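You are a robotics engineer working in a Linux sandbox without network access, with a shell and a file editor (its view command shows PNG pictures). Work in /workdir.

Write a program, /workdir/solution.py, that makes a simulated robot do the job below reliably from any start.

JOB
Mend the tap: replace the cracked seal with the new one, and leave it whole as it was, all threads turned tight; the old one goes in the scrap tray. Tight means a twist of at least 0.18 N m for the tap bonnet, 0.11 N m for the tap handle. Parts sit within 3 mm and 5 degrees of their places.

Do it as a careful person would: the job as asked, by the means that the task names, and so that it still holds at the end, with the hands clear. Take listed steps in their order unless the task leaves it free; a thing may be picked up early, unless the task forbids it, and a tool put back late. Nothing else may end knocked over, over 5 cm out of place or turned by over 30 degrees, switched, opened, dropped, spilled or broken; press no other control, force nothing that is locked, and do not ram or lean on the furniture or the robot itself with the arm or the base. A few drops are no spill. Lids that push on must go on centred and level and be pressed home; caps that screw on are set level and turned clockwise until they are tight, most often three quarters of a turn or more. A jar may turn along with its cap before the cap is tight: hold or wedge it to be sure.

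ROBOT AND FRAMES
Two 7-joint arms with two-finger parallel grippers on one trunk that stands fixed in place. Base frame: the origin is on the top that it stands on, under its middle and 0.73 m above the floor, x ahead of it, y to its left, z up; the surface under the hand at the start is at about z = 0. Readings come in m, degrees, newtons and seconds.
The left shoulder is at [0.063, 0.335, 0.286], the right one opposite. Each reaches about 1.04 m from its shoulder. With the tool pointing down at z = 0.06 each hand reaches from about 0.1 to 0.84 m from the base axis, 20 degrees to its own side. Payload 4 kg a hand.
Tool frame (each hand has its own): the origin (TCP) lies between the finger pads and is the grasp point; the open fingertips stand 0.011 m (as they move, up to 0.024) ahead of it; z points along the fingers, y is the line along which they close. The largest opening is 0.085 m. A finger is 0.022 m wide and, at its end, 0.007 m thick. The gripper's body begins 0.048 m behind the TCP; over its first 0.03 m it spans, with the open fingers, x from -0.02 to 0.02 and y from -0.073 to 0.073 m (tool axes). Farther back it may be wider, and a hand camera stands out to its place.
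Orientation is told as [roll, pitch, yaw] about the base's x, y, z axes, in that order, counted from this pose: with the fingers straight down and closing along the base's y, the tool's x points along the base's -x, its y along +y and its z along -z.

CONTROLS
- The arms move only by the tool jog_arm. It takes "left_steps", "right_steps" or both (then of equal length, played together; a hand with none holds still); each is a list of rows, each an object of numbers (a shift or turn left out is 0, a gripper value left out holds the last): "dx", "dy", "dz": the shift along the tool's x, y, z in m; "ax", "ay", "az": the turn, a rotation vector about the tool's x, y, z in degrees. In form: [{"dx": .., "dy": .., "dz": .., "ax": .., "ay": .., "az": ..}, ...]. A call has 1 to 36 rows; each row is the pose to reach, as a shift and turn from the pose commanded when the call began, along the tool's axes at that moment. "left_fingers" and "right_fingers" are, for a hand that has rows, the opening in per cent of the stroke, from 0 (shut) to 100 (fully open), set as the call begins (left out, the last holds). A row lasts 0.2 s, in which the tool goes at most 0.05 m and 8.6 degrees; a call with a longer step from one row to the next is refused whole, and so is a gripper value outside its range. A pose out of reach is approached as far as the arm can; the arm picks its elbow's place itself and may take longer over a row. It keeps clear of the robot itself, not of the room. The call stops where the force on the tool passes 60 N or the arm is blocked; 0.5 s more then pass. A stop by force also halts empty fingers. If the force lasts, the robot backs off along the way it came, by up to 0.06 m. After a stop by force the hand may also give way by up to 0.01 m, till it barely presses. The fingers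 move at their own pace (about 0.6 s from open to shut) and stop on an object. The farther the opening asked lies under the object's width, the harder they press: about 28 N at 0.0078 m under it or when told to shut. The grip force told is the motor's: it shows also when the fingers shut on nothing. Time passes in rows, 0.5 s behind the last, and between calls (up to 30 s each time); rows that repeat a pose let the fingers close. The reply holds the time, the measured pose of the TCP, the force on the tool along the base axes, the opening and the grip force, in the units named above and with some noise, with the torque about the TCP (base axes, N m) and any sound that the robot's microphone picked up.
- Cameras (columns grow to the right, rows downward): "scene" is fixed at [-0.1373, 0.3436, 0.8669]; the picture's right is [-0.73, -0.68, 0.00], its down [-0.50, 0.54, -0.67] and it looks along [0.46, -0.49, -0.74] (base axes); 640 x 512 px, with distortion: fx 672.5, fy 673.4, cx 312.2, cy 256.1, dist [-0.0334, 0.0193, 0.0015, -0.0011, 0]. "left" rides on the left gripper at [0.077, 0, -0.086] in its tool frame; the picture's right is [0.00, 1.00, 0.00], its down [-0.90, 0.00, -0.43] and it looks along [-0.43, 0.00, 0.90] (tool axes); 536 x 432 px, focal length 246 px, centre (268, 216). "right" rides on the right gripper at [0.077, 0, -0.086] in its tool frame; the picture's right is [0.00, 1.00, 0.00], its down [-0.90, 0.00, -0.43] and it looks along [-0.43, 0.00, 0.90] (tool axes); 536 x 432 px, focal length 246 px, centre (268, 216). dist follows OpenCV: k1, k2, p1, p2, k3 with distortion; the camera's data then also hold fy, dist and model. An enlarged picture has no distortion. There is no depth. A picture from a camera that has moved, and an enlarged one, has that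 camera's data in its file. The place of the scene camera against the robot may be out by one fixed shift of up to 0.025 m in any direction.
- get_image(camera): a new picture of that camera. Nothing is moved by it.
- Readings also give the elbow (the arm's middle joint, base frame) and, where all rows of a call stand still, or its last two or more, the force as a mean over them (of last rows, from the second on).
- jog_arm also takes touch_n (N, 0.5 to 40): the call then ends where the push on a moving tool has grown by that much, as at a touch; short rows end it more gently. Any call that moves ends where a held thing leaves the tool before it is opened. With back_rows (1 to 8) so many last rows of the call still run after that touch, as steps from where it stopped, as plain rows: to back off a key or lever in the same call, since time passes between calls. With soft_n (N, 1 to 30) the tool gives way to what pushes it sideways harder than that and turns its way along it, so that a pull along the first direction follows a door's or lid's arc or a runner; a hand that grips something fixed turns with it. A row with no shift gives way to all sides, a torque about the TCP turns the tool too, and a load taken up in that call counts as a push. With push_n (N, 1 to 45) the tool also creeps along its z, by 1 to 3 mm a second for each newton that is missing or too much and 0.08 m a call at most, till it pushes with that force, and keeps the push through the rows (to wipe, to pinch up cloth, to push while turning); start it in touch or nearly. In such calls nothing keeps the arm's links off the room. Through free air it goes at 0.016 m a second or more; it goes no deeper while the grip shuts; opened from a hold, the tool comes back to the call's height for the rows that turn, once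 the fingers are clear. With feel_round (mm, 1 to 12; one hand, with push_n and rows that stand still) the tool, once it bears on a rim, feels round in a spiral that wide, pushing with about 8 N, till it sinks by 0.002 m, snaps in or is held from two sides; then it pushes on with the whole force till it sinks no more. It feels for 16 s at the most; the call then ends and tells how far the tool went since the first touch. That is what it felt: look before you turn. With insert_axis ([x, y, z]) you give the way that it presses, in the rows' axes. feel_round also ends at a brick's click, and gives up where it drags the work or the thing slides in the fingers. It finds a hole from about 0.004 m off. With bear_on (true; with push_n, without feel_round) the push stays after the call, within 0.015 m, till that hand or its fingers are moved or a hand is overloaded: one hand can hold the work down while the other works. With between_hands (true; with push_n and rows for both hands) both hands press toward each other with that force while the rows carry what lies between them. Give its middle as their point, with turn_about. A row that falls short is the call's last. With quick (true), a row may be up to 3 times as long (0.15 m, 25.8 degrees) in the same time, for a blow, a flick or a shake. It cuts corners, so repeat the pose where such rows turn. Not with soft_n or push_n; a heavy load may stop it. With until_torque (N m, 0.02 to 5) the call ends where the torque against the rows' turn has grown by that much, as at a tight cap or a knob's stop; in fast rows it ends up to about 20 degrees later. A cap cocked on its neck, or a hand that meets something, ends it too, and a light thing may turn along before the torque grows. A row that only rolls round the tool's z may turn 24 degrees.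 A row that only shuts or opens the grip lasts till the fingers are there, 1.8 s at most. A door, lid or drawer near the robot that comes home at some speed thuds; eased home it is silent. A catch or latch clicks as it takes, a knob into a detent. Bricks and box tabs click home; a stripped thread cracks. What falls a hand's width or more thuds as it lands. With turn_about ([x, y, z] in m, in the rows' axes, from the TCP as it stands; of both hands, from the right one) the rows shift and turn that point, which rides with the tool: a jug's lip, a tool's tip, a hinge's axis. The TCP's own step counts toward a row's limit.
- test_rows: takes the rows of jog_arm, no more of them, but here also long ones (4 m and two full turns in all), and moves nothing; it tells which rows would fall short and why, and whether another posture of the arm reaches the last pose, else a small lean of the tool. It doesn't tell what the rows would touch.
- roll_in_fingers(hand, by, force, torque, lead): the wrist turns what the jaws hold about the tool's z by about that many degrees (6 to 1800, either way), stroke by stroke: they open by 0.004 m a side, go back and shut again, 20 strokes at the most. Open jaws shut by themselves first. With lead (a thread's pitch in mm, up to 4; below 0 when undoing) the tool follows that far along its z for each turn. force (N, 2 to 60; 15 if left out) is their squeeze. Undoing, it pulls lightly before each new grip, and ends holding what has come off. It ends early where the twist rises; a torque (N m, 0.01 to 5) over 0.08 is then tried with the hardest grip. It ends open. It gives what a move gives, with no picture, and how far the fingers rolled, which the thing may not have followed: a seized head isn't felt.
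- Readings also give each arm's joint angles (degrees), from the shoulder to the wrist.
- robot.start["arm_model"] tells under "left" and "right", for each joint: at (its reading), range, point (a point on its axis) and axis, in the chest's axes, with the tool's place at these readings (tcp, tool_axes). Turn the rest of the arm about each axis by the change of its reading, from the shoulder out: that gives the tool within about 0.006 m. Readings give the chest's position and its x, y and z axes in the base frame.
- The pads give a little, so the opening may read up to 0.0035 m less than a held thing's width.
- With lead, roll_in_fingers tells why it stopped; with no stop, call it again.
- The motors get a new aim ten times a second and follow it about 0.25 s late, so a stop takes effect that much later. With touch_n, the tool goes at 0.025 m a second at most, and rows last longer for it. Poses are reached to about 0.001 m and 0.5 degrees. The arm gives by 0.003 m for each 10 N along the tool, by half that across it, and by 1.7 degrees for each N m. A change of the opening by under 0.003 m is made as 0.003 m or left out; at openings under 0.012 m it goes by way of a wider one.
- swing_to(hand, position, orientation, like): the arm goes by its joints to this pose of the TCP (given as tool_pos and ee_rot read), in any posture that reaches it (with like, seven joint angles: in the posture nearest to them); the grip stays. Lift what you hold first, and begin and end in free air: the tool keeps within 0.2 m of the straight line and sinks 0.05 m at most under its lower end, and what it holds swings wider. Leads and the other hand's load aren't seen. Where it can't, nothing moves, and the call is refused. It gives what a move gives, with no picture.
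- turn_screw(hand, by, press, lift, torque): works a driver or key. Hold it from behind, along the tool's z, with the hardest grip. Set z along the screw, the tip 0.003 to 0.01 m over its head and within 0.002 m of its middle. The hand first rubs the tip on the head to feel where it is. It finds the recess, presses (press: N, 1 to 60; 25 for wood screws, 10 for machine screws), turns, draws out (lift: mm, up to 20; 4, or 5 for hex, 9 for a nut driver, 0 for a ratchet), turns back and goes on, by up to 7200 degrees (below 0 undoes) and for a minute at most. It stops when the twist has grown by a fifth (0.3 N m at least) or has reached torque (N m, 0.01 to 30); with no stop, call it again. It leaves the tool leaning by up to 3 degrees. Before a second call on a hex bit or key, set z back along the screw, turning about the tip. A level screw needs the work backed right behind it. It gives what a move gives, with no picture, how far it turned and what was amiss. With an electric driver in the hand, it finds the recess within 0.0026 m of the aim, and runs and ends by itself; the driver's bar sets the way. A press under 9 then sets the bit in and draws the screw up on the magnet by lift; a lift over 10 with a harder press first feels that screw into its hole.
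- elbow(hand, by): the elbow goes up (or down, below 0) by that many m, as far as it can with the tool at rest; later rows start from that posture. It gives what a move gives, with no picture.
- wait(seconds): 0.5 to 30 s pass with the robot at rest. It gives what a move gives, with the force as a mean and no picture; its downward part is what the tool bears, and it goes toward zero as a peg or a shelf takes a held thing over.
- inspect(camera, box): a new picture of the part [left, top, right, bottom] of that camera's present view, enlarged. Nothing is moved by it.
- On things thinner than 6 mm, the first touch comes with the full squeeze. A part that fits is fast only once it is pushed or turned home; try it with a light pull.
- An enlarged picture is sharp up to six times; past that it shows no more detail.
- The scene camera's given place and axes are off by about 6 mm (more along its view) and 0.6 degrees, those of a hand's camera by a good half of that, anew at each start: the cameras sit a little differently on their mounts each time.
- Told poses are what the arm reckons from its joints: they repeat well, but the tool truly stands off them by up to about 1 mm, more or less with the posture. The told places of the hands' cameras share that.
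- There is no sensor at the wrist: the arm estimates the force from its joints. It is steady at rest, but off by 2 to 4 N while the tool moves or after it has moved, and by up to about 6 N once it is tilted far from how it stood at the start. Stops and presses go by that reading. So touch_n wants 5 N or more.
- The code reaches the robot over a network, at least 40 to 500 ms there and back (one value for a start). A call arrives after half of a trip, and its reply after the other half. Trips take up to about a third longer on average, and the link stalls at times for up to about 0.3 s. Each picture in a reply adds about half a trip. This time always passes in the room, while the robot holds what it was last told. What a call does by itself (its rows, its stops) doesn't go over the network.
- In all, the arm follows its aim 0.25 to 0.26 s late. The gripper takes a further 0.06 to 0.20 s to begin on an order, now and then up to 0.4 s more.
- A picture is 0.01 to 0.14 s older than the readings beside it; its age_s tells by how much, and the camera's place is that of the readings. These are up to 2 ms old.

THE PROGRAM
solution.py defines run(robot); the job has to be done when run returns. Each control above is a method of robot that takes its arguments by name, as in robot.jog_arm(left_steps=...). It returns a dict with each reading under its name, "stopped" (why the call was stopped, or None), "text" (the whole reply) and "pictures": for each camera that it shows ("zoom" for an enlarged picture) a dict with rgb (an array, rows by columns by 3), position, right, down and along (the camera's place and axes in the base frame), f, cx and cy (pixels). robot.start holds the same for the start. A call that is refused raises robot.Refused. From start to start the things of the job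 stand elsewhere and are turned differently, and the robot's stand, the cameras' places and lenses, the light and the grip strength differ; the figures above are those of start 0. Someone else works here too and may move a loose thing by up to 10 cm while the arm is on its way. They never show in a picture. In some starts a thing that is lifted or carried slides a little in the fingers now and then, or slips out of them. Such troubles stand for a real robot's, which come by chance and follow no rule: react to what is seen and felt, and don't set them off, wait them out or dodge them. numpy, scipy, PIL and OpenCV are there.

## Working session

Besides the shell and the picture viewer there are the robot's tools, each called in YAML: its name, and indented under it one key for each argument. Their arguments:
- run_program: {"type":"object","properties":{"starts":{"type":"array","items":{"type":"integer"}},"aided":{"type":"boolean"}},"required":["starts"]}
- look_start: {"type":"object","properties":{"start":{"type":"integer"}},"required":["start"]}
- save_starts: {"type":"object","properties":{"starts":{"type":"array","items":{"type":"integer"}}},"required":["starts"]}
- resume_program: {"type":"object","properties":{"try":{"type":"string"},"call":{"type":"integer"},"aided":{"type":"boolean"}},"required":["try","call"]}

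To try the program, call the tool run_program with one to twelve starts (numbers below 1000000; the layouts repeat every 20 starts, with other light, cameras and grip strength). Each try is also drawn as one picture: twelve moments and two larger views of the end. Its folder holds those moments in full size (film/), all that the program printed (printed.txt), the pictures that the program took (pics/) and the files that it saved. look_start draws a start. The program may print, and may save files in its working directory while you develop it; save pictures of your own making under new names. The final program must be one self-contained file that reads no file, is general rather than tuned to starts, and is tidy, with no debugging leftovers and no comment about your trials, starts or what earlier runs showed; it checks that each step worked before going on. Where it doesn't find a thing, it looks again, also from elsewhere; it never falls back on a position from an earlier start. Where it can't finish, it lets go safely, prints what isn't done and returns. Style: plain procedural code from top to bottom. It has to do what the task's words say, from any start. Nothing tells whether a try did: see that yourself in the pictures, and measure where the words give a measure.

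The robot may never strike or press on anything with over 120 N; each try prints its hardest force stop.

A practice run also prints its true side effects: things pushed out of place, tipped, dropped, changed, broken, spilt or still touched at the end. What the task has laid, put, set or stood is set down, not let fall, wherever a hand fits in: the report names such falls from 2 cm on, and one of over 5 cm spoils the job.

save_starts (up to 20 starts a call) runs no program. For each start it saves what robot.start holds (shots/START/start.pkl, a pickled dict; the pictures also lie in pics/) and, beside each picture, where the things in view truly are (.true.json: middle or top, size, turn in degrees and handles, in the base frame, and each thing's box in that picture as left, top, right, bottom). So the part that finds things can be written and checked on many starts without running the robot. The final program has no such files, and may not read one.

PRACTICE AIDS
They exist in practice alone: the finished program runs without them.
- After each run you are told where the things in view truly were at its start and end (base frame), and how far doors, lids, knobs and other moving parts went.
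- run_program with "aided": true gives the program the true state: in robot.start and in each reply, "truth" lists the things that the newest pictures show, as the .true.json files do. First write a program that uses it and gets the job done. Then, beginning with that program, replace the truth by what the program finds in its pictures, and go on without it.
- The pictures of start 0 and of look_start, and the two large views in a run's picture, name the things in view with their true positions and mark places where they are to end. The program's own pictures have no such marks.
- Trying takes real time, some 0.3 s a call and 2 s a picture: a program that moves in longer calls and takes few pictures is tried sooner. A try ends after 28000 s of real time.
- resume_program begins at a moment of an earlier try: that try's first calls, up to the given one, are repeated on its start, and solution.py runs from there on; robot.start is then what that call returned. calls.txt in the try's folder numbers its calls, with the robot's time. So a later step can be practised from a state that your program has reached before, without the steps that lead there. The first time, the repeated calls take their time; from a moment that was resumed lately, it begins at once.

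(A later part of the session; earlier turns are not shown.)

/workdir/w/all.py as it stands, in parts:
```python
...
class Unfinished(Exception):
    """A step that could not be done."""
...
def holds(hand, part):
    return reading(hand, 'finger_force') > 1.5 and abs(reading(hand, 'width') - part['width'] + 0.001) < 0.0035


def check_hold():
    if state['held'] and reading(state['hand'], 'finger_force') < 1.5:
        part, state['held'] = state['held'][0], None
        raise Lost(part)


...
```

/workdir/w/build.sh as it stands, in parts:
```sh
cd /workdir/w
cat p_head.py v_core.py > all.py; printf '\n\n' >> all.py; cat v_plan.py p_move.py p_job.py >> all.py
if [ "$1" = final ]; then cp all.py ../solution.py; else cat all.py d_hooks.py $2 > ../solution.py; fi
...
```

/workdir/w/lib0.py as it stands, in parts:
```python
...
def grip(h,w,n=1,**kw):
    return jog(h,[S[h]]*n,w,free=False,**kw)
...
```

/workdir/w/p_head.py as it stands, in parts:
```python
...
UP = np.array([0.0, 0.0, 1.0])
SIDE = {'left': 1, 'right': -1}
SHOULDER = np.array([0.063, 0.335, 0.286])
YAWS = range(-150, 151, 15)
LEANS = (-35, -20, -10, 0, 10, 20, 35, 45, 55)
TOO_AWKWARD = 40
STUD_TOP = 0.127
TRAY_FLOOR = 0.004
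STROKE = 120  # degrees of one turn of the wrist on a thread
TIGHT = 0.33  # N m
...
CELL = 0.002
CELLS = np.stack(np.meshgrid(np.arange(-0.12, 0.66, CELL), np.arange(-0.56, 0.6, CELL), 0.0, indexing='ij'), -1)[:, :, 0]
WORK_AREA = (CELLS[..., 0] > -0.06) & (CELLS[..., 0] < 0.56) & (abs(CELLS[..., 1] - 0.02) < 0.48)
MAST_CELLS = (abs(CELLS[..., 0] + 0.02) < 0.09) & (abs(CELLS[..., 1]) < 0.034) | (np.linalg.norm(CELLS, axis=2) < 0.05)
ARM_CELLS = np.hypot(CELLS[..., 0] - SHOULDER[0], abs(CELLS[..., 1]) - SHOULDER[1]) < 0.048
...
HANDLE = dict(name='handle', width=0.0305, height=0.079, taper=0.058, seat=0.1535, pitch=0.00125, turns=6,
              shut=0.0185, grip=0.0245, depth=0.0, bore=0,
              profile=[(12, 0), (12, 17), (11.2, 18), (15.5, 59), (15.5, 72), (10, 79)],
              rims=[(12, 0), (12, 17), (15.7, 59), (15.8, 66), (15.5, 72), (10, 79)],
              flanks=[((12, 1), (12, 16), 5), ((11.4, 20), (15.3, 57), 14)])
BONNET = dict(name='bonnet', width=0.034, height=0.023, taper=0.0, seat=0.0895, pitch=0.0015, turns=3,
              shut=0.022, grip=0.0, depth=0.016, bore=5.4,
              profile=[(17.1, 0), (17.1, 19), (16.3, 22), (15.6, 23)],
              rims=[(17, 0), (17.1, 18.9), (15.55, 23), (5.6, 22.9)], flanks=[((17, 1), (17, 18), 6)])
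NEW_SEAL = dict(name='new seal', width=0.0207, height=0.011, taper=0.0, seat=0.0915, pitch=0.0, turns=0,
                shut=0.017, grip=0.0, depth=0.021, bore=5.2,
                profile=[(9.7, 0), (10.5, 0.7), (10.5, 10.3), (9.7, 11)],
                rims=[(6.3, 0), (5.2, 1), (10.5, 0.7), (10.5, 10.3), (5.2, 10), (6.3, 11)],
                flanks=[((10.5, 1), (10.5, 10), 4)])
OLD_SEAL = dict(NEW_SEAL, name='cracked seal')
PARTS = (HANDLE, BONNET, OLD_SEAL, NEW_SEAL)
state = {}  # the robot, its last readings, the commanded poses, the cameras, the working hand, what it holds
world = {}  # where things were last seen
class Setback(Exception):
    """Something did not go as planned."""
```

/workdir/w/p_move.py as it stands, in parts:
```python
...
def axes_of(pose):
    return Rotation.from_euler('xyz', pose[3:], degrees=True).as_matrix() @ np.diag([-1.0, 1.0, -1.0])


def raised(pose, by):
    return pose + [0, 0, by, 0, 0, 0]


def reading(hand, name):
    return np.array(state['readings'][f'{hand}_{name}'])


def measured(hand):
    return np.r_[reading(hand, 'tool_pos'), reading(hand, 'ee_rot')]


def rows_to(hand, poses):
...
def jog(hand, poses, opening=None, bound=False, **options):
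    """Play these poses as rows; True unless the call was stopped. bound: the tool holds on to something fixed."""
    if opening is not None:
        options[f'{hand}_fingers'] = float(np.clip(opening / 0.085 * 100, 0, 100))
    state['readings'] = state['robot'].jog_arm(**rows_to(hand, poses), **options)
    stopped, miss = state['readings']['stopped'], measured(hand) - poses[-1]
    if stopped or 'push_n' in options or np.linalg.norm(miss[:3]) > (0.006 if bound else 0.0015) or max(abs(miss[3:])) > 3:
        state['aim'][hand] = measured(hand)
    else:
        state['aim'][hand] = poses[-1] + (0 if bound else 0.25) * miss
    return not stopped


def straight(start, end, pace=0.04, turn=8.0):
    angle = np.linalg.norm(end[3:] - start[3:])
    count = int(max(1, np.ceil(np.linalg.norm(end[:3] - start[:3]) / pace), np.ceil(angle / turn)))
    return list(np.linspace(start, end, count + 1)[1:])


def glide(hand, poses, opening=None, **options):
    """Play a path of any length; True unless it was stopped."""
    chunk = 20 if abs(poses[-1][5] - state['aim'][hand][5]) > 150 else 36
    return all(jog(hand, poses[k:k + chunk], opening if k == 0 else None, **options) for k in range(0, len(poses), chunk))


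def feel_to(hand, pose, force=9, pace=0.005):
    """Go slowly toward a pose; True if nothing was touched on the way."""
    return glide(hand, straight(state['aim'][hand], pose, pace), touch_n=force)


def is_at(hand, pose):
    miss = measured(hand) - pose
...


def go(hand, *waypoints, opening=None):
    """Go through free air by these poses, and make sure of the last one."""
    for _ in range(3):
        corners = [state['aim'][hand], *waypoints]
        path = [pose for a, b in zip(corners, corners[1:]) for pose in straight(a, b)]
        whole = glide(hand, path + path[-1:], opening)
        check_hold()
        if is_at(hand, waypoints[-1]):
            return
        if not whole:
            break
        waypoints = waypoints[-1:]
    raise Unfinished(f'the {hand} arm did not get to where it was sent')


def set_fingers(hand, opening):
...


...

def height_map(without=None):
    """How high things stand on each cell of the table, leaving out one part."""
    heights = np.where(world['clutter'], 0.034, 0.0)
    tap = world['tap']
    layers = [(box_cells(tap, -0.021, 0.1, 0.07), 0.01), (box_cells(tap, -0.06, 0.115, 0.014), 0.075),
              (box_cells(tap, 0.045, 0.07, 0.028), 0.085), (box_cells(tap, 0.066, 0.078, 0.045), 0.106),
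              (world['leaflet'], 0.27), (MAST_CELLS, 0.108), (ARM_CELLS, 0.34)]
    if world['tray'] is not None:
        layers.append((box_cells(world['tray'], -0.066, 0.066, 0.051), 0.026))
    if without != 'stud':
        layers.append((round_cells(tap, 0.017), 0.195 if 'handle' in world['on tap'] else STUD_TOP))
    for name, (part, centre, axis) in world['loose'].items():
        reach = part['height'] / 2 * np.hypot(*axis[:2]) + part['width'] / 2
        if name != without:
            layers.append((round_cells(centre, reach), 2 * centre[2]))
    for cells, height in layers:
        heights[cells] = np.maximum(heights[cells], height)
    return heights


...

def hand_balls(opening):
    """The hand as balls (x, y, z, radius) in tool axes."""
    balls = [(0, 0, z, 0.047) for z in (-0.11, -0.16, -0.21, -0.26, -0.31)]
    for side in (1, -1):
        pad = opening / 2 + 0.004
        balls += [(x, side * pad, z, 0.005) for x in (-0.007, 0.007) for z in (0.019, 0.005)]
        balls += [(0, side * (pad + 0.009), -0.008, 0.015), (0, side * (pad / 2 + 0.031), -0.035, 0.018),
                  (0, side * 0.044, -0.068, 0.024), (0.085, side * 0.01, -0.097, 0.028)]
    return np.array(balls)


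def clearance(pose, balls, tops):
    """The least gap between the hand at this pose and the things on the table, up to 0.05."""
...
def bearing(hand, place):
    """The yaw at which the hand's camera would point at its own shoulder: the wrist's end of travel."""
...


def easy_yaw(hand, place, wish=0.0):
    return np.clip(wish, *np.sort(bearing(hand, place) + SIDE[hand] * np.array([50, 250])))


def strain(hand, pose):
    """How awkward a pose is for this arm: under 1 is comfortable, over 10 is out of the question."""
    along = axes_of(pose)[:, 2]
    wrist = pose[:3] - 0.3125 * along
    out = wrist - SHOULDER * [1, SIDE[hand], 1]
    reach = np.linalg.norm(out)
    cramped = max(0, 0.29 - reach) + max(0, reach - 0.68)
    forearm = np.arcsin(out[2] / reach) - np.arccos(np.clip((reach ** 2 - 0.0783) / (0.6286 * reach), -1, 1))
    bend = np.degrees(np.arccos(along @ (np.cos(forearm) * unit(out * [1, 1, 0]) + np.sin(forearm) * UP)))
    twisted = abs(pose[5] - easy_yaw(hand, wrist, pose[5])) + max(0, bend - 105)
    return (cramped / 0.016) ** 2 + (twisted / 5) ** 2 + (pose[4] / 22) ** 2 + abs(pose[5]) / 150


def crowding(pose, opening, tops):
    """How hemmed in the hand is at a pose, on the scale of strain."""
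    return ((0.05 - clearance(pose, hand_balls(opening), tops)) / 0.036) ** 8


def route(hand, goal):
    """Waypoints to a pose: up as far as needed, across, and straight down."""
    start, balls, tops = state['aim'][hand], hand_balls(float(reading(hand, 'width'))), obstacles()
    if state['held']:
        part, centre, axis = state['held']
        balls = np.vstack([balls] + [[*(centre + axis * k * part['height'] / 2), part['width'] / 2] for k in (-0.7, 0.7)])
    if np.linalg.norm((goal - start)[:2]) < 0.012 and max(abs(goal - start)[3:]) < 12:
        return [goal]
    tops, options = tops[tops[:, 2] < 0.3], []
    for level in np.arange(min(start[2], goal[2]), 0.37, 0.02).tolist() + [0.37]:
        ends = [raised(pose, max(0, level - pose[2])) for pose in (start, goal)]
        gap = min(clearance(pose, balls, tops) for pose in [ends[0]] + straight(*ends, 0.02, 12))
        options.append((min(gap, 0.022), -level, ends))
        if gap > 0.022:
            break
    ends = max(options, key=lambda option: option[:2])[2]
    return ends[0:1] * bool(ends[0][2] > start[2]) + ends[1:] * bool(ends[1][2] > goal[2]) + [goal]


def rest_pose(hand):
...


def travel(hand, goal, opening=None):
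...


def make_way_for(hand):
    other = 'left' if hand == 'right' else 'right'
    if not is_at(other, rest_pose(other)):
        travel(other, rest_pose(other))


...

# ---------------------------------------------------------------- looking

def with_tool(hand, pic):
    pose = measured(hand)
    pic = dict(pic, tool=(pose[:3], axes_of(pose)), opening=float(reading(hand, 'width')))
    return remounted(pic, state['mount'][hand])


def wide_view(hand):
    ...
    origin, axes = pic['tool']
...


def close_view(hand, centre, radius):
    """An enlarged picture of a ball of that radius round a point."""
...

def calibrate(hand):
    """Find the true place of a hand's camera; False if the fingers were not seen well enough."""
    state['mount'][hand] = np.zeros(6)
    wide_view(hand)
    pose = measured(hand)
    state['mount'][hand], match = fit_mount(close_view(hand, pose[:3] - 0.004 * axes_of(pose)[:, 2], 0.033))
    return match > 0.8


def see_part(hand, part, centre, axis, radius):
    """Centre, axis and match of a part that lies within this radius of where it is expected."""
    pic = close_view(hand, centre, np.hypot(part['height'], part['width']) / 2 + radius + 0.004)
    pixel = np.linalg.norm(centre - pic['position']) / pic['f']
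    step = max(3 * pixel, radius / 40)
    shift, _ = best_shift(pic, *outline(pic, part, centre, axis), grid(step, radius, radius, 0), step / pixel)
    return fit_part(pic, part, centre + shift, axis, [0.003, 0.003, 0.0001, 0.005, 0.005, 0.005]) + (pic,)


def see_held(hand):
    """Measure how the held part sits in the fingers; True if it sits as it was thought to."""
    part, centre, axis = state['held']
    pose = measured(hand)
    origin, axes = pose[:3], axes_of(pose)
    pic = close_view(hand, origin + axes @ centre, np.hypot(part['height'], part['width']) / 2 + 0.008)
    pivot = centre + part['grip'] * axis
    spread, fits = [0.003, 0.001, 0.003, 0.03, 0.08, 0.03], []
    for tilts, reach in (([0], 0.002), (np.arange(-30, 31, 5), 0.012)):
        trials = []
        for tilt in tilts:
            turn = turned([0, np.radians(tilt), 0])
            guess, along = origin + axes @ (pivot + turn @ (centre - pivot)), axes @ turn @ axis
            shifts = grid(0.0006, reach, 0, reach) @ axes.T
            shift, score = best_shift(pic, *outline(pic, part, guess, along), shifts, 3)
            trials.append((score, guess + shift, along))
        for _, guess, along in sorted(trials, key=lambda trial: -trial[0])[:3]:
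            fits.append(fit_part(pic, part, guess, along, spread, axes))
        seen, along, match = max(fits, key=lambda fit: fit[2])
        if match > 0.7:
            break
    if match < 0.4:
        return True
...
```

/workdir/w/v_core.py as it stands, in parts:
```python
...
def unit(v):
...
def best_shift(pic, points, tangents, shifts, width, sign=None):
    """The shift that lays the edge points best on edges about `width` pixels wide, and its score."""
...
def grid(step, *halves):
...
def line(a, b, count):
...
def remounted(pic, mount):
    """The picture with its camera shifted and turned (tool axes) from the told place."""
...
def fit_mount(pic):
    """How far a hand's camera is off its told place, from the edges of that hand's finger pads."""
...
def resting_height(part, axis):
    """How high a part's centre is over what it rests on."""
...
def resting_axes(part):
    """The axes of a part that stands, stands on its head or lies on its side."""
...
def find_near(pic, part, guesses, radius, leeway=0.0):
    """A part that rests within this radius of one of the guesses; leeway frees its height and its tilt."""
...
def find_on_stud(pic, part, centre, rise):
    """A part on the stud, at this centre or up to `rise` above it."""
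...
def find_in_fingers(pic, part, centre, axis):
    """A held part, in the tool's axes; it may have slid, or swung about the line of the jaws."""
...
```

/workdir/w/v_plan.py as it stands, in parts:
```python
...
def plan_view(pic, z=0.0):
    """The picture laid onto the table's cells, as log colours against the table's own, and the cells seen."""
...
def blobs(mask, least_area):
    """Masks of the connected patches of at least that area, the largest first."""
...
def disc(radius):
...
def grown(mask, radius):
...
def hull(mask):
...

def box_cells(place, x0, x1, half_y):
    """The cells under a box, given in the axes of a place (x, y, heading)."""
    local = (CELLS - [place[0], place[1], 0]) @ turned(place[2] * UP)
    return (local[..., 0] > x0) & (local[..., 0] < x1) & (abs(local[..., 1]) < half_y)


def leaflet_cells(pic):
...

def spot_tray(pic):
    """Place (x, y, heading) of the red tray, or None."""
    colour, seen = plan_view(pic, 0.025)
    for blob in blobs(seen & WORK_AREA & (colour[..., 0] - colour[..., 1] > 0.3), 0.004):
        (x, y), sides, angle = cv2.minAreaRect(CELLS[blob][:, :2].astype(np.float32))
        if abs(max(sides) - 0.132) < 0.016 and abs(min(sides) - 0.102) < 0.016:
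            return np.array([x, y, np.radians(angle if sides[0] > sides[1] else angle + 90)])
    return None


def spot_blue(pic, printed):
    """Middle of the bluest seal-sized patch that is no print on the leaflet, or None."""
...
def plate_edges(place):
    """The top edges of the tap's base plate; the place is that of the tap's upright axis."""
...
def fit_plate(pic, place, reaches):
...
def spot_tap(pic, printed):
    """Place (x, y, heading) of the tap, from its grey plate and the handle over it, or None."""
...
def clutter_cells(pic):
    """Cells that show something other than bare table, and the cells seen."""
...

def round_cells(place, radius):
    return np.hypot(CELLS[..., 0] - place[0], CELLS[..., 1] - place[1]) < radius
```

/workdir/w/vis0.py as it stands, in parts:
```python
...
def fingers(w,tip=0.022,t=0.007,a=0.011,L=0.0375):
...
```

```bash
cd /workdir/w && python3 - <<'E'
s=open('v_plan.py').read()
s=s.rstrip('\n')+'''


def novelty(pics, earlier):
    """For each cell, how much it looks like a small dark thing that the earlier pictures did not show."""
    total, views = 0.0, 0.0
    for pic in pics:
        alike = min(earlier, key=lambda old: np.linalg.norm(old['position'] - pic['position']))
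        (now, seen), (before, seen_before) = plan_view(pic['as told'], 0.01), plan_view(alike['as told'], 0.01)
        change = np.maximum(cv2.erode(before, disc(0.003)) - now, now - cv2.dilate(before, disc(0.003))).max(2)
        seen &= seen_before
        total, views = total + np.clip(change / 0.5, 0, 1) * (now[..., 0] < -0.25) * seen, views + seen
    mean = (total / np.maximum(views, 1.5)).astype(np.float32)
    near, around = (cv2.filter2D(mean, -1, disc(radius) / disc(radius).sum()) for radius in (0.012, 0.045))
    return near - around


def peaks(worth, count, apart):
    """The places of the highest values on the map, at least that far apart."""
    worth, places = worth.copy(), []
    for _ in range(count):
        places.append(CELLS[np.unravel_index(worth.argmax(), worth.shape)].copy())
        worth[round_cells(places[-1], apart)] = -np.inf
    return places


'''
s=s.replace('''def round_cells(place, radius):
    return np.hypot(CELLS[..., 0] - place[0], CELLS[..., 1] - place[1]) < radius


''','')
s=s.replace('''def box_cells(''','''def distances(place):
    return np.hypot(CELLS[..., 0] - place[0], CELLS[..., 1] - place[1])


def round_cells(place, radius):
    return distances(place) < radius


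def box_cells(''')
s=s.replace('''def spot_tray(pic):
    """Place (x, y, heading) of the red tray, or None."""
    colour, seen = plan_view(pic, 0.025)
    for blob in blobs(seen & WORK_AREA & (colour[..., 0] - colour[..., 1] > 0.3), 0.004):
''','''def red_cells(pic, z):
    colour, seen = plan_view(pic, z)
    return seen & (colour[..., 0] - colour[..., 1] > 0.3)


def spot_tray(pic):
    """Place (x, y, heading) of the red tray, or None."""
    for blob in blobs(red_cells(pic, 0.025), 0.004):
''')
open('v_plan.py','w').write(s)

s=open('p_move.py').read()
def cut(s,a,b,new=''):
    i=s.index(a); j=s.index(b,i) if b else len(s); return s[:i]+new+s[j:]
def rep(s,a,b):
    assert s.count(a)==1,(a,s.count(a)); return s.replace(a,b)
s=rep(s,"raise Unfinished(f'the {hand} arm","raise Setback(f'the {hand} arm")
s=rep(s,'''        state['aim'][hand] = poses[-1] + (0 if bound else 0.25) * miss
    return not stopped
''','''        state['aim'][hand] = poses[-1] + (0 if bound else 0.25) * miss
    if state['held'] and reading(state['hand'], 'finger_force') < 1.5:
        part, state['held'] = state['held'][0], None
        raise Setback(f"the {part['name']} has slipped out of the fingers")
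    return not stopped
''')
s=rep(s,"        check_hold()\n","")
s=rep(s,"if stopped or 'push_n' in options or np","if stopped or np")
s=cut(s,"def height_map(","def hand_balls",'''def same_place(a, b):
    return b is not None and np.linalg.norm(a[:2] - b[:2]) < 0.009


def height_map(without=None):
    """How high things stand on each cell of the table, leaving out the stud and the parts at one place."""
    heights = np.where(world['clutter'], 0.034, 0.0)
    tap, tray = world['tap'], world['tray']
    layers = [(box_cells(tap, -0.021, 0.1, 0.07), 0.0047), (box_cells(tap, -0.06, 0.115, 0.014), 0.075),
              (box_cells(tap, 0.045, 0.07, 0.028), 0.085), (box_cells(tap, 0.066, 0.078, 0.045), 0.106),
              (box_cells(tray, -0.066, 0.066, 0.051) & ~box_cells(tray, -0.062, 0.062, 0.047), 0.026),
              (box_cells(tray, -0.066, 0.066, 0.051), TRAY_FLOOR),
              (world['leaflet'], 0.27), (MAST_CELLS, 0.108), (ARM_CELLS, 0.34)]
    if not same_place(tap, without):
        layers.append((round_cells(tap, 0.017), STUD_TOP))
    for part, centre, axis in world['parts'].values():
        if not same_place(centre, without):
            layers += [(round_cells(centre + k * part['height'] * axis, part['width'] / 2),
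                        centre[2] + resting_height(part, -axis)) for k in (-0.35, 0, 0.35)]
    for cells, height in layers:
        heights[cells] = np.maximum(heights[cells], height)
    return heights


def obstacles(without=None):
    """The tops of the things that stand on the table, as a thinned list of points."""
    heights = cv2.dilate(height_map(without), np.ones((3, 3), np.uint8))[1::3, 1::3]
    return (CELLS[1::3, 1::3] + heights[..., None] * UP)[heights > 0.006]


''')
s=cut(s,"def easy_yaw(","def route(",'''def easy_yaw(hand, place, wish=0.0):
    return np.clip(wish, *np.sort(bearing(hand, place) + SIDE[hand] * np.array([50, 250])))


def strain(hand, pose):
    """How awkward a pose is for this arm: under 1 is comfortable."""
    axes = axes_of(pose)
    wrist, camera = pose[:3] - 0.3125 * axes[:, 2], pose[:3] + axes @ [0.085, 0, -0.097]
    out = wrist - SHOULDER * [1, SIDE[hand], 1]
    reach = np.linalg.norm(out)
    cramped = max(0, 0.29 - reach) + max(0, reach - 0.68) + 10 * max(0, 0.04 - camera[2])
    forearm = np.arcsin(out[2] / reach) - np.arccos(np.clip((reach ** 2 - 0.0783) / (0.6286 * reach), -1, 1))
    bend = np.degrees(np.arccos(axes[:, 2] @ (np.cos(forearm) * unit(out * [1, 1, 0]) + np.sin(forearm) * UP)))
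    twisted = abs(pose[5] - easy_yaw(hand, wrist, pose[5])) / 2 + max(0, bend - 105)
    return (cramped / 0.016) ** 2 + (twisted / 5) ** 2 + (pose[4] / 22) ** 2 + abs(pose[5]) / 150


def awkwardness(hand, pose, opening, tops):
    """The arm's strain at a pose, plus how hemmed in the hand is there."""
    cost, balls = strain(hand, pose), hand_balls(opening)
    if cost > TOO_AWKWARD or clearance(raised(pose, 0.05), balls, tops) < 0.006:
        return np.inf
    crowding = ((0.05 - clearance(pose, balls, tops)) / 0.036) ** 8
    return cost + 30 * crowding / (30 + crowding)


''')
s=cut(s,"def make_way_for","# ---------------------------------------------------------------- looking",'''def work_with(hand):
    """Make this the working hand, with the other one out of its way."""
    other = 'left' if hand == 'right' else 'right'
    if not is_at(other, rest_pose(other)):
        travel(other, rest_pose(other))
    state['hand'] = hand


def first_in_reach(options):
    """Hand and last pose of the least costly of the options (cost, hand, poses) that its arm can follow."""
    for cost, hand, poses in sorted(options, key=lambda option: option[0])[:40]:
        if cost < np.inf:
            work_with(hand)
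            text = state['robot'].test_rows(**rows_to(hand, route(hand, poses[0]) + poses[1:]))['text']
            if 'fall short' not in text:
                return hand, poses[-1]
    raise Setback('neither arm has a clear way to the place')


def hover(hands, place, height, yaw, opening):
    """Bring one of these hands over a place, turned about so; gives the hand."""
    tops = obstacles()
    poses = [np.r_[place[:2], height + higher, 0, 0, turn] for turn in YAWS for higher in (0, 0.06)]
    hand, pose = first_in_reach([(awkwardness(hand, pose, opening, tops) + abs(pose[5] - yaw) / 40
                                  + 50 * (pose[2] - height) + 2 * (hand != state['hand']), hand, [pose])
                                 for hand in hands for pose in poses])
    travel(hand, pose, opening)
    return hand


''')
s=rep(s,"    return remounted(pic, state['mount'][hand])\n","    return dict(remounted(pic, state['mount'][hand]), **{'as told': pic})\n")
s=cut(s,"def calibrate(",None,'''def calibrate(hand):
    """Find the true place of a hand's camera, with the table for a background to the fingers."""
    for yaw in (0, 60, -60, 120, -120):
        hover([hand], (max(world['tap'][0], 0.27), world['tap'][1]), 0.27, yaw, 0.05)
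        wide_view(hand)
        pose = measured(hand)
        mount, match = fit_mount(close_view(hand, pose[:3] - 0.004 * axes_of(pose)[:, 2], 0.033)['as told'])
        if match > 0.8:
            state['mount'][hand] = mount
            return
    raise Setback(f'the {hand} camera gives no clear picture of its fingers')


def view_of(hand, part, centre, margin):
    return close_view(hand, centre, np.hypot(part['height'], part['width']) / 2 + margin + 0.004)


def see_part(hand, part, centre, axis, radius):
    """Note and give the centre and axis of a part that should be within this radius of that centre."""
    centre, axis, match = find_near(view_of(hand, part, centre, radius), part, [(centre, axis)], radius)
    if match < 0.45:
        world['parts'].pop(part['name'], None)
        raise Setback(f"the {part['name']} is not where it should be")
    world['parts'][part['name']] = (part, centre, axis)
    world['last seen'][part['name']] = centre
    return centre, axis


def height_on_stud(hand, part, rise):
    """How far over its seat the part is seen on the stud, up to about `rise`; None if it is not seen there."""
    seat = on_stud(part['seat'])
    centre, _, match = find_on_stud(view_of(hand, part, seat + rise / 2 * UP, rise / 2 + 0.004), part, seat, rise)
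    if match < 0.55:
        return None
    world['parts'][part['name']] = (part, on_stud(max(centre[2], seat[2])), UP)
    return centre[2] - seat[2]


def see_held(hand):
    """Measure how the held part sits in the fingers; True if it sits as it was thought to."""
    part, centre, axis = state['held']
    seen, along, match = find_in_fingers(view_of(hand, part, held_centre(hand), 0.004), part, centre, axis)
    if match > 0.45:
        state['held'] = (part, seen, along)
    return match <= 0.45 or np.linalg.norm(seen - centre) < 0.001 and along @ axis > np.cos(np.radians(2))


''')
open('p_move.py','w').write(s)
E
cat > p_job.py <<'E'
# ---------------------------------------------------------------- finding things

def overlook(hand, y, lean):
    """A picture down on the table from high above; more lean looks nearer to the robot."""
    start, pose = state['aim'][hand], np.array([0.39 - 0.0016 * lean, y, 0.42, 0, lean, easy_yaw(hand, (0.36, y)) / 3])
    high = raised(start, max(0, 0.36 - start[2]))
    glide(hand, straight(start, high) + straight(high, pose) + [pose], None if state['held'] else 0.06)
    return wide_view(hand)


def views():
    """Rounds of four pictures that cover the table, each round from other places."""
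    for middle in (0.05, -0.04, 0.14):
        hands = sorted(SIDE, key=lambda hand: hand != state['hand'])
        yield [overlook(hand, middle + 0.2 * SIDE[hand], lean) for lean in (24, 0) for hand in hands]


def survey():
    """Map the table with both hand cameras."""
    tap = tray = seal = None
    for pics in views():
        leaflet = leaflet_cells(pics[0]) | leaflet_cells(pics[2])
        for pic in pics:
            printed = leaflet_cells(pic) | leaflet
            tap = spot_tap(pic, printed) if tap is None else tap
            tray = spot_tray(pic) if tray is None else tray
            seal = spot_blue(pic, printed) if seal is None else seal
        if tap is not None and tray is not None and seal is not None:
            world.update({'tap': tap, 'tray': tray, 'leaflet': leaflet, 'first views': pics, 'last seen': {},
                          'thread hand': 'right' if tap[1] > 0 else 'left'})
            world['parts'] = {part['name']: (part, on_stud(part['seat']), UP) for part in PARTS}
            world['parts']['new seal'] = (NEW_SEAL, seal, UP)
            map_clutter(pics)
            return
    raise Setback('the tap, the scrap tray or the new seal is not to be seen')


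def map_clutter(pics):
    """Mark what stands on the table besides the things that are known by name."""
    cells = [clutter_cells(pic) for pic in pics]
    odd = 2 * sum(grown(odd, 0.008) & seen for odd, seen in cells) > sum(seen for _, seen in cells)
    world['clutter'] = np.zeros_like(odd)
    for blob in blobs(odd & ~grown(height_map() > 0, 0.016), 0.0006):
        world['clutter'] |= hull(blob) if hull(blob).sum() * CELL ** 2 < 0.015 else blob
    world['clutter'] |= sum(seen for _, seen in cells) == 0


def study_tap(hand):
    """Take the tap's exact place, as this arm reckons it."""
    x, y, heading = world['tap']
    for yaw in (0, 60, -60):
        hover([hand], (x, y), 0.27, np.degrees(heading) + yaw, 0.05)
        pic = close_view(hand, np.array([x + 0.04 * np.cos(heading), y + 0.04 * np.sin(heading), 0]), 0.1)
        trials = [world['tap'] + [0, 0, turn] for turn in np.radians(np.arange(-6, 7, 1.5))]
        shifts = [best_shift(pic, *plate_edges(place), grid(0.001, 0.012, 0.012, 0), 2) for place in trials]
        best = int(np.argmax([score for _, score in shifts]))
        place, match = fit_plate(pic, trials[best] + shifts[best][0], (4, 2, 2))
        if match > 0.5:
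            world['tap'] = place
            world['parts'].update({part['name']: (part, on_stud(part['seat']), UP) for part in PARTS[:3]})
            return
    raise Setback('there is no clear picture of the tap')


def find_tray():
    for pics in views():
        for pic in pics:
            if (tray := spot_tray(pic)) is not None:
                world['tray'] = tray
                return
    raise Setback('the scrap tray is not to be seen')


def identify(part, place, yaw):
    """Look closely at a place; True if the part rests there, whichever way up."""
    try:
        hand = hover(SIDE, place, 0.13, yaw, 0.06)
    except Setback:
        return False
    floor = height_map()[round_cells(place, 0.01)].min()
    guesses = [(np.r_[place[:2], floor * (floor < 0.006) + resting_height(part, axis)], axis) for axis in resting_axes(part)]
    pic = view_of(hand, part, guesses[0][0], 0.03)
    centre, axis, match = find_near(pic, part, guesses, 0.03)
    propped = find_near(pic, part, [(centre, axis)], 0.003, leeway=0.005)
    if propped[2] > match + 0.1:
        centre, axis, match = propped
    if match < 0.55 or any(np.linalg.norm(centre - other) < 0.012 for _, other, _ in world['parts'].values()):
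        return False
    world['parts'][part['name']] = (part, centre, np.sign(axis[2]) * UP if abs(axis[2]) > 0.995 else axis)
    return True


def look_for(part):
    """Find a part that has fallen or been moved: on the stud, or wherever the table looks different."""
    last, hand = world['last seen'].get(part['name'], world['tap']), world['thread hand']
    if np.linalg.norm(last[:2] - world['tap'][:2]) < 0.05:
        hover([hand], world['tap'], max(0.17, part['seat'] + 0.09), 0, 0.05)
        if height_on_stud(hand, part, STUD_TOP + part['height'] / 2 - part['seat']) is not None:
            return
    for yaw, pics in zip((0, -90, 90), views()):
        world['tray'] = next((tray for tray in map(spot_tray, pics) if tray is not None), world['tray'])
        worth = novelty(pics, world['first views']) / (1 + distances(last) / 0.3)
        for other, centre, _ in world['parts'].values():
            worth[round_cells(centre, other['width'] / 2 + 0.004)] = 0
        places = peaks(worth, 4, 0.03) + [last] + [spot_blue(pic, world['leaflet']) for pic in pics if part is NEW_SEAL]
        if any(identify(part, place, yaw) for place in places if place is not None):
            return
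    raise Setback(f"the {part['name']} is not to be found")


def free_spots(hands):
    """Bare places on the table near the tap that these hands get at with ease, the best first."""
    bare = (height_map() == 0) & WORK_AREA
    room = cv2.distanceTransform(bare.astype(np.uint8), cv2.DIST_L2, 5) * CELL
    worth = 6 * np.minimum(room, 0.085) - distances(world['tap']) - 3 * np.maximum(0, 0.16 - CELLS[..., 0])
    for hand in hands:
        worth -= 5 * np.maximum(0, abs(distances(SHOULDER * [1, SIDE[hand], 1]) - 0.46) - 0.16)
    return peaks(np.where(room > 0.035, worth, -np.inf), 6, 0.05)


# ---------------------------------------------------------------- taking and setting down

def on_stud(height):
    return np.r_[world['tap'][:2], height]


def is_on_stud(part):
    centre = world['parts'][part['name']][1]
    return same_place(centre, world['tap']) and centre[2] > 0.07


def open_for(part):
    return part['width'] + 0.013


def shut_on(hand, part):
    set_fingers(hand, part['shut'])
    if reading(hand, 'finger_force') < 1.5 or abs(reading(hand, 'width') - part['width'] + 0.001) > 0.0035:
        set_fingers(hand, open_for(part))
        world['parts'].pop(part['name'], None)
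        raise Setback(f"the {part['name']} is not between the fingers")


def note_held(hand, part, centre, axis):
    pose = measured(hand)
    axes = axes_of(pose)
    state['held'] = (part, ((centre - pose[:3]) @ axes) * [1, 0, 1], in_tool(part, axis, pose))
    del world['parts'][part['name']]


def held_centre(hand):
    pose = measured(hand)
    return pose[:3] + axes_of(pose) @ state['held'][1]


def release(hand, axis=UP):
    part, centre = state['held'][0], held_centre(hand)
    state['held'], world['parts'][part['name']] = None, (part, centre, axis)
    set_fingers(hand, open_for(part))


def in_tool(part, axis, pose):
    """A part's axis in the tool's axes; of a seal's two ends, the one toward the hand counts as its top."""
    axis = axis @ axes_of(pose)
    return -axis if axis[2] > 0 and not part['turns'] else axis


def righting_lean(axis):
    """The lean that brings a held part upright, from its axis in the tool's axes."""
    return np.degrees(np.arctan2(axis[0], -axis[2]))


def over_floor(pose, floor):
    """The pose, raised where needed to keep the fingertips off the floor."""
    lean = np.radians(pose[4])
    return raised(pose, max(0, floor + 0.024 * np.cos(lean) + 0.011 * abs(np.sin(lean)) - pose[2]))


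def grasp_pose(part, centre, axis, yaw, lean=0.0):
    pose = np.r_[centre + part['grip'] * axis, 0, lean, yaw]
    pose[:3] -= part['depth'] * axes_of(pose)[:, 2]
    return over_floor(pose, max(0, centre[2] - resting_height(part, axis)) + 0.0022)


def carry_pose(centre, yaw, tipped=0.0):
    """The pose that has the held part's centre there, and its axis upright or tipped by so many degrees."""
    _, offset, axis = state['held']
    pose = np.array([0, 0, 0, 0, righting_lean(axis) + tipped, yaw])
    pose[:3] = centre - axes_of(pose) @ offset
    return pose


def yaws_for(axis):
    """The yaws that put the line of the jaws across a part's axis."""
    heading = np.degrees(np.arctan2(axis[1], axis[0]))
    return YAWS if abs(axis[2]) > 0.99 else [yaw for yaw in (heading - 180, heading, heading + 180) if abs(yaw) < 165]


def grips(part, centre, axis, hands, tops):
    """The ways to take a part, as (cost, hand, pose, the lean that would then bring it upright)."""
    poses = [grasp_pose(part, centre, axis, yaw, lean) for yaw in yaws_for(axis) for lean in LEANS]
    return [(awkwardness(hand, pose, open_for(part), tops), hand, pose, righting_lean(in_tool(part, axis, pose)))
            for hand in hands for pose in poses]


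def can_lean(lean):
    return LEANS[0] - 3 < lean < LEANS[-1] + 5


def detour(lean):
    """The cost of first setting down a part that is held so: upright if the hand can lean that far, else lying."""
    return 15 + (lean / 22) ** 2 if can_lean(lean) else 60 if can_lean(lean + 90) or can_lean(lean - 90) else np.inf


def least_strain(hand, place, leans):
    return min(strain(hand, np.r_[place, 0, lean, yaw]) for yaw in YAWS for lean in leans)


def clear_of_stud(part, height):
    """How far a part with its centre at this height has to rise to be well above the stud."""
    return STUD_TOP + 0.012 + part['height'] / 2 - height


def pick_up(part, onward):
    """Take a part that is not screwed on; onward(hand, lean) is the cost of going on with it so. Gives the hand."""
    _, centre, axis = world['parts'][part['name']]
    world['last seen'][part['name']] = centre
    options = [(cost + min(onward(hand, lean), detour(lean)), hand, [raised(pose, 0.05), pose])
               for cost, hand, pose, lean in grips(part, centre, axis, SIDE, obstacles(centre)) if cost < np.inf]
    hand, pose = first_in_reach([(cost + np.random.uniform(0, 2 * state['setbacks']), *rest) for cost, *rest in options])
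    travel(hand, raised(pose, 0.05), open_for(part))
    for radius in (0.012, 0.004):
        centre, axis = see_part(hand, part, centre, axis, radius)
        pose = grasp_pose(part, centre, axis, min(yaws_for(axis), key=lambda yaw: abs(yaw - pose[5])), pose[4])
        go(hand, np.r_[pose[:2], state['aim'][hand][2], pose[3:]])
        if not feel_to(hand, pose) and measured(hand)[2] > pose[2] + 0.002:
            raise Setback(f"the fingers do not get round the {part['name']}")
    lift = clear_of_stud(part, centre[2]) if is_on_stud(part) else 0.02
    shut_on(hand, part)
    note_held(hand, part, centre, axis)
    if not feel_to(hand, raised(state['aim'][hand], lift), force=12):
        release(hand, axis)
        raise Setback(f"the {part['name']} does not come away")
    return hand


def fetch(part, onward):
    """Get a part into a hand that can go on with it, by way of the table where it has to be righted or passed on."""
    for _ in range(5):
        hand = unscrew(part) if part['turns'] and is_on_stud(part) else pick_up(part, onward)
        see_held(hand)
        if onward(hand, righting_lean(state['held'][2])) < 15:
            return hand
        put_aside(hand, min(SIDE, key=lambda other: onward(other, 0)))
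    raise Setback(f"there is no good hold on the {part['name']}")


def bring_over(hand, centre, lift, yaw, tipped=0.0):
    """Carry the held part to that much above a place, minding how it sits in the fingers."""
    travel(hand, raised(carry_pose(centre, yaw, tipped), lift))
    for _ in range(3):
        as_thought = see_held(hand)
        if not can_lean(righting_lean(state['held'][2]) + tipped):
            raise Setback('the part has swung too far in the fingers')
        go(hand, raised(carry_pose(centre, yaw, tipped), lift))
        if as_thought:
            break


def lower_to(hand, pose, force=6):
    """Lower the held part till it bears on something; True if that is at this pose. A seal is too soft to be felt."""
    soft = not state['held'][0]['turns']
    free = feel_to(hand, raised(pose, -0.001 if soft else -0.005), force, pace=0.003)
    return (soft or not free) and abs(measured(hand)[2] - pose[2]) < 0.003


def set_down(hand, centre, yaw, tipped, floor):
    """Lower the held part to a floor, let go and see it rest there; gives its centre."""
    part = state['held'][0]
    pose = over_floor(carry_pose(centre, yaw, tipped), floor)
    axis = axes_of(pose) @ state['held'][2]
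    if not lower_to(hand, pose):
        world['clutter'] |= round_cells(centre, 0.01)
        raise Setback(f"the {part['name']} does not get down to its place")
    release(hand, axis)
    go(hand, raised(state['aim'][hand], 0.05))
    axis = max(resting_axes(part), key=lambda rest: rest @ axis if part['turns'] else abs(rest @ axis))
    return see_part(hand, part, np.r_[centre[:2], floor + resting_height(part, axis)], axis, 0.008)[0]


def put_aside(hand, next_hand):
    """Stand the held part on a bare place of the table, or else lay it so that the next grip can right it."""
    (part, _, held_axis), tops, options = state['held'], obstacles(), []
    lean = righting_lean(held_axis)
    tipped = 0 if can_lean(lean) else -90 * np.sign(lean)
    for rank, spot in enumerate(free_spots({hand, next_hand})):
        for yaw in YAWS:
            axis = axes_of([0, 0, 0, 0, lean + tipped, yaw]) @ held_axis
            centre = spot + resting_height(part, axis) * UP
            pose = over_floor(carry_pose(centre, yaw, tipped), 0)
            cost = rank + awkwardness(hand, pose, open_for(part), tops)
            if tipped and cost < np.inf:
                cost += min(grip[0] + detour(grip[3]) for grip in grips(part, centre, axis, SIDE, tops))
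            options.append((cost, hand, [raised(pose, 0.04), pose]))
    _, pose = first_in_reach(options)
    centre = np.r_[(pose[:3] + axes_of(pose) @ state['held'][1])[:2], resting_height(part, axes_of(pose) @ held_axis)]
    bring_over(hand, centre, 0.04, pose[5], tipped)
    set_down(hand, centre, pose[5], tipped, 0.0)


# ---------------------------------------------------------------- the stud and its threads

def stud_pose(part, height, yaw):
    return grasp_pose(part, on_stud(height), UP, yaw)


def stroke_yaws(hand, part):
    """The least and the greatest yaw of a stroke of the wrist on the tap."""
    tops, options = obstacles(world['tap']), []
    for low in range(-150, 151 - STROKE, 10):
        sweep = [stud_pose(part, part['seat'], low + turn) for turn in range(0, STROKE + 1, 30)]
        cost = max(awkwardness(hand, pose, open_for(part), tops) for pose in sweep)
        options.append((cost, hand, [raised(sweep[0], 0.07)] + sweep))
    high = first_in_reach(options)[1][5]
    return high - STROKE, high


def centre_on_stud(hand):
    """Shut jaws centre themselves on a part on the stud, which tells the axis's place along their line."""
    pose = measured(hand)
    across = axes_of(pose)[:2, 1]
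    world['tap'][:2] += 0.6 * across * ((pose[:2] - world['tap'][:2]) @ across)


def stroke(hand, start, end, pull=0.0, opening=None, rate=24, **options):
    """Turn the tool on the stud's axis from one pose to the other, and pull upward if asked; True unless stopped."""
    path = [state['aim'][hand], start] + straight(start, end, turn=rate) + [raised(end, pull)] * 2 * (pull > 0)
    return jog(hand, path, opening, bound=True, **options)


def unscrew(part):
    """Turn a part off its thread stroke by stroke, with a light pull after each, and lift it off; gives the hand."""
    hand = world['thread hand']
    low, high = stroke_yaws(hand, part)
    height, lead = world['parts'][part['name']][1][2], part['pitch'] * STROKE / 360
    travel(hand, raised(stud_pose(part, height, low), max(clear_of_stud(part, height), 0.045)), open_for(part))
    if not feel_to(hand, stud_pose(part, height, low)):
        raise Setback(f"the fingers do not get round the {part['name']}")
    for _ in range((part['turns'] + 3) * 360 // STROKE):
        shut_on(hand, part)
        centre_on_stud(hand)
        end = stud_pose(part, height + lead, high)
        stroke(hand, stud_pose(part, height, low), end, pull=0.003)
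        height = min(height + lead, part['seat'] + part['turns'] * part['pitch'] + 0.002)
        if measured(hand)[2] > end[2] + 0.0018:
            note_held(hand, part, on_stud(height + 0.0025), UP)
            if feel_to(hand, raised(state['aim'][hand], clear_of_stud(part, height + 0.003)), force=12):
                return hand
            state['held'] = None
        else:
            centre_on_stud(hand)
        world['parts'][part['name']] = (part, on_stud(height), UP)
        stroke(hand, stud_pose(part, height, high), stud_pose(part, height, low), opening=open_for(part))
    raise Setback(f"the {part['name']} does not come off its thread")


def put_on_stud(part, yaws):
    """Fetch a part and lower it over the stud, to its seat or to the start of its thread; gives the hand."""
    centre = on_stud(part['seat'] + part['turns'] * part['pitch'])
    lift = clear_of_stud(part, centre[2])

    def onward(hand, lean):
        fit = hand == world['thread hand'] and abs(lean) < (12 if part['turns'] else 22)
        return (lean / 10) ** 2 if fit else np.inf

    hand = fetch(part, onward)
    tops, poses = obstacles(centre), [carry_pose(centre, yaw) for yaw in yaws]
    yaw = first_in_reach([(awkwardness(hand, pose, open_for(part), tops), hand, [raised(pose, lift), pose]) for pose in poses])[1][5]
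    for _ in range(4):
        bring_over(hand, centre, lift, yaw)
        pose = carry_pose(centre, yaw)
        if lower_to(hand, pose):
            return hand
        if held_centre(hand)[2] - part['height'] / 2 < STUD_TOP - 0.008 and lower_to(hand, pose, 12):
            return hand
        go(hand, raised(pose, lift))
    raise Setback(f"the {part['name']} does not go onto the stud")


def screw_on(hand, low, high):
    """Screw the held part down from the start of its thread till it is tight."""
    part = state['held'][0]
    lead, rest = part['pitch'] * STROKE / 360, held_centre(hand)[2] - 0.0005
    jog(hand, [carry_pose(on_stud(rest - lead * k / 16), high - STROKE * k / 16) for k in range(17)], bound=True)
    release(hand)
    height, stops = part['seat'] + part['turns'] * part['pitch'] - lead, 0
    go(hand, stud_pose(part, height, low))
    for _ in range((part['turns'] + 3) * 360 // STROKE):
        stroke(hand, stud_pose(part, height, measured(hand)[5]), stud_pose(part, height, high), opening=open_for(part))
        shut_on(hand, part)
        centre_on_stud(hand)
        lower = max(height - lead, part['seat'])
        if stroke(hand, stud_pose(part, height, high), stud_pose(part, lower, low), rate=6 if stops else 20, until_torque=TIGHT):
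            centre_on_stud(hand)
            height, stops = lower, 0
        elif stops and measured(hand)[5] > low + 30:
            # A stop by torque turns back a little, so end with a plain turn that lets the pads slip.
            stroke(hand, state['aim'][hand], state['aim'][hand] - [0, 0, 0, 0, 0, 30], rate=5)
            set_fingers(hand, open_for(part))
            return
        else:
            stops += 1
    raise Setback(f"the {part['name']} does not get tight")


def check_seated(hand, part):
    """Lift the open hand and see that the part sits at its proper height."""
    go(hand, raised(state['aim'][hand], 0.055))
    for turn in (0, -45 * np.sign(state['aim'][hand][5] or 1)):
        go(hand, state['aim'][hand] + [0, 0, 0, 0, 0, turn])
        height = height_on_stud(hand, part, 0.008)
        if height is not None and height < 0.0025:
            return
    if height is None:
        del world['parts'][part['name']]
    raise Setback(f"the {part['name']} is not at its seat")


# ---------------------------------------------------------------- the steps of the job

def get_ready():
    survey()
    for hand in sorted(SIDE, key=lambda hand: hand == world['thread hand']):
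        calibrate(hand)
    study_tap(world['thread hand'])


def take_off(part):
    if is_on_stud(part):
        hand = unscrew(part)
        put_aside(hand, hand)


def in_tray(hand, place):
    """Whether the tray's red floor is seen all round this place."""
    ring = round_cells(place, 0.03) & ~round_cells(place, 0.02)
    return red_cells(wide_view(hand), TRAY_FLOOR)[ring].mean() > 0.7


def scrap_old_seal():
    part = OLD_SEAL
    centre = np.r_[world['tray'][:2], TRAY_FLOOR + part['height'] / 2]
    ease = {hand: least_strain(hand, centre + 0.021 * UP, LEANS[1:-3]) for hand in SIDE}
    hand = fetch(part, lambda hand, lean: ease[hand] + (lean / 22) ** 2 if can_lean(lean) else np.inf)
    tops, lean = obstacles(), righting_lean(state['held'][2])
    poses = [over_floor(carry_pose(centre, yaw, tipped), TRAY_FLOOR) for yaw in YAWS for tipped in (0, 10, -10, 20, -20)]
    _, pose = first_in_reach([(awkwardness(hand, pose, open_for(part), tops) + abs(pose[4] - lean) / 5, hand,
                               [raised(pose, 0.08), pose]) for pose in poses])
    bring_over(hand, centre, 0.08, pose[5], pose[4] - lean)
    if not in_tray(hand, centre) or not in_tray(hand, set_down(hand, centre, pose[5], pose[4] - lean, TRAY_FLOOR)):
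        find_tray()
        raise Setback('the scrap tray has moved')


def fit_new_seal():
    hand = put_on_stud(NEW_SEAL, YAWS)
    release(hand)
    check_seated(hand, NEW_SEAL)


def put_back(part):
    low, high = stroke_yaws(world['thread hand'], part)
    hand = put_on_stud(part, [high])
    screw_on(hand, low, high)
    check_seated(hand, part)


def free_the_hand():
    """Take the working hand up and out of things, and set down what it holds."""
    hand = state['hand']
    if not state['held'] and reading(hand, 'finger_force') > 1.5:
        set_fingers(hand, reading(hand, 'width') + 0.013)
    feel_to(hand, raised(state['aim'][hand], np.clip(0.25 - state['aim'][hand][2], 0, 0.06)), force=15)
    if state['held']:
        see_held(hand)
        put_aside(hand, hand)


def attempt(step, *arguments):
    """Do a step; after a setback find the parts again and start it over. True if it got done."""
    for state['setbacks'] in range(7):
        try:
            if state['setbacks'] and step is not get_ready:
                free_the_hand()
                for part in PARTS:
                    if part['name'] not in world['parts']:
                        look_for(part)
            step(*arguments)
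            return True
        except (Setback, state['robot'].Refused) as problem:
            print(f'Setback: {problem}.')
    return False


def withdraw():
    free_the_hand()
    for hand in sorted(SIDE, key=lambda hand: hand != state['hand']):
        travel(hand, rest_pose(hand))


def run(robot):
    world.clear()
    state.update(robot=robot, readings=robot.wait(seconds=0.5), held=None, hand='right', camera={},
                 mount={hand: np.zeros(6) for hand in SIDE})
    state['aim'] = {hand: measured(hand) for hand in SIDE}
    steps = [('find the things', get_ready), ('take off the handle', take_off, HANDLE),
             ('take off the bonnet', take_off, BONNET), ('scrap the cracked seal', scrap_old_seal),
             ('fit the new seal', fit_new_seal), ('screw on the bonnet', put_back, BONNET),
             ('screw on the handle', put_back, HANDLE)]
    while steps and attempt(*steps[0][1:]):
        steps.pop(0)
    print('Not done: ' + ', '.join(step[0] for step in steps) + '.' if steps else 'The tap is mended.')
    for _ in range(3 * bool(world)):
        try:
            withdraw()
            break
        except (Setback, robot.Refused) as problem:
            print(f'Setback while withdrawing: {problem}.')
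E
python3 - <<'E'
s=open('/workdir/w/p_move.py').read()
a='''        part, state['held'] = state['held'][0], None
'''
b='''        part, state['held'] = state['held'][0], None
        world['last seen'][part['name']] = measured(state['hand'])[:3]
'''
assert a in s; open('/workdir/w/p_move.py','w').write(s.replace(a,b))
E
cat build.sh; tail -c 200 v_plan.py | cat -A | tail -5
```

```text
cd /workdir/w
cat p_head.py v_core.py > all.py; printf '\n\n' >> all.py; cat v_plan.py p_move.py p_job.py >> all.py
if [ "$1" = final ]; then cp all.py ../solution.py; else cat all.py d_hooks.py $2 > ../solution.py; fi
python3 -m pyflakes all.py 2>/dev/null; python3 -c "import ast;ast.parse(open('/workdir/solution.py').read())"
        places.append(CELLS[np.unravel_index(worth.argmax(), worth.shape)].copy())$
        worth[round_cells(places[-1], apart)] = -np.inf$
    return places$
$
$
```

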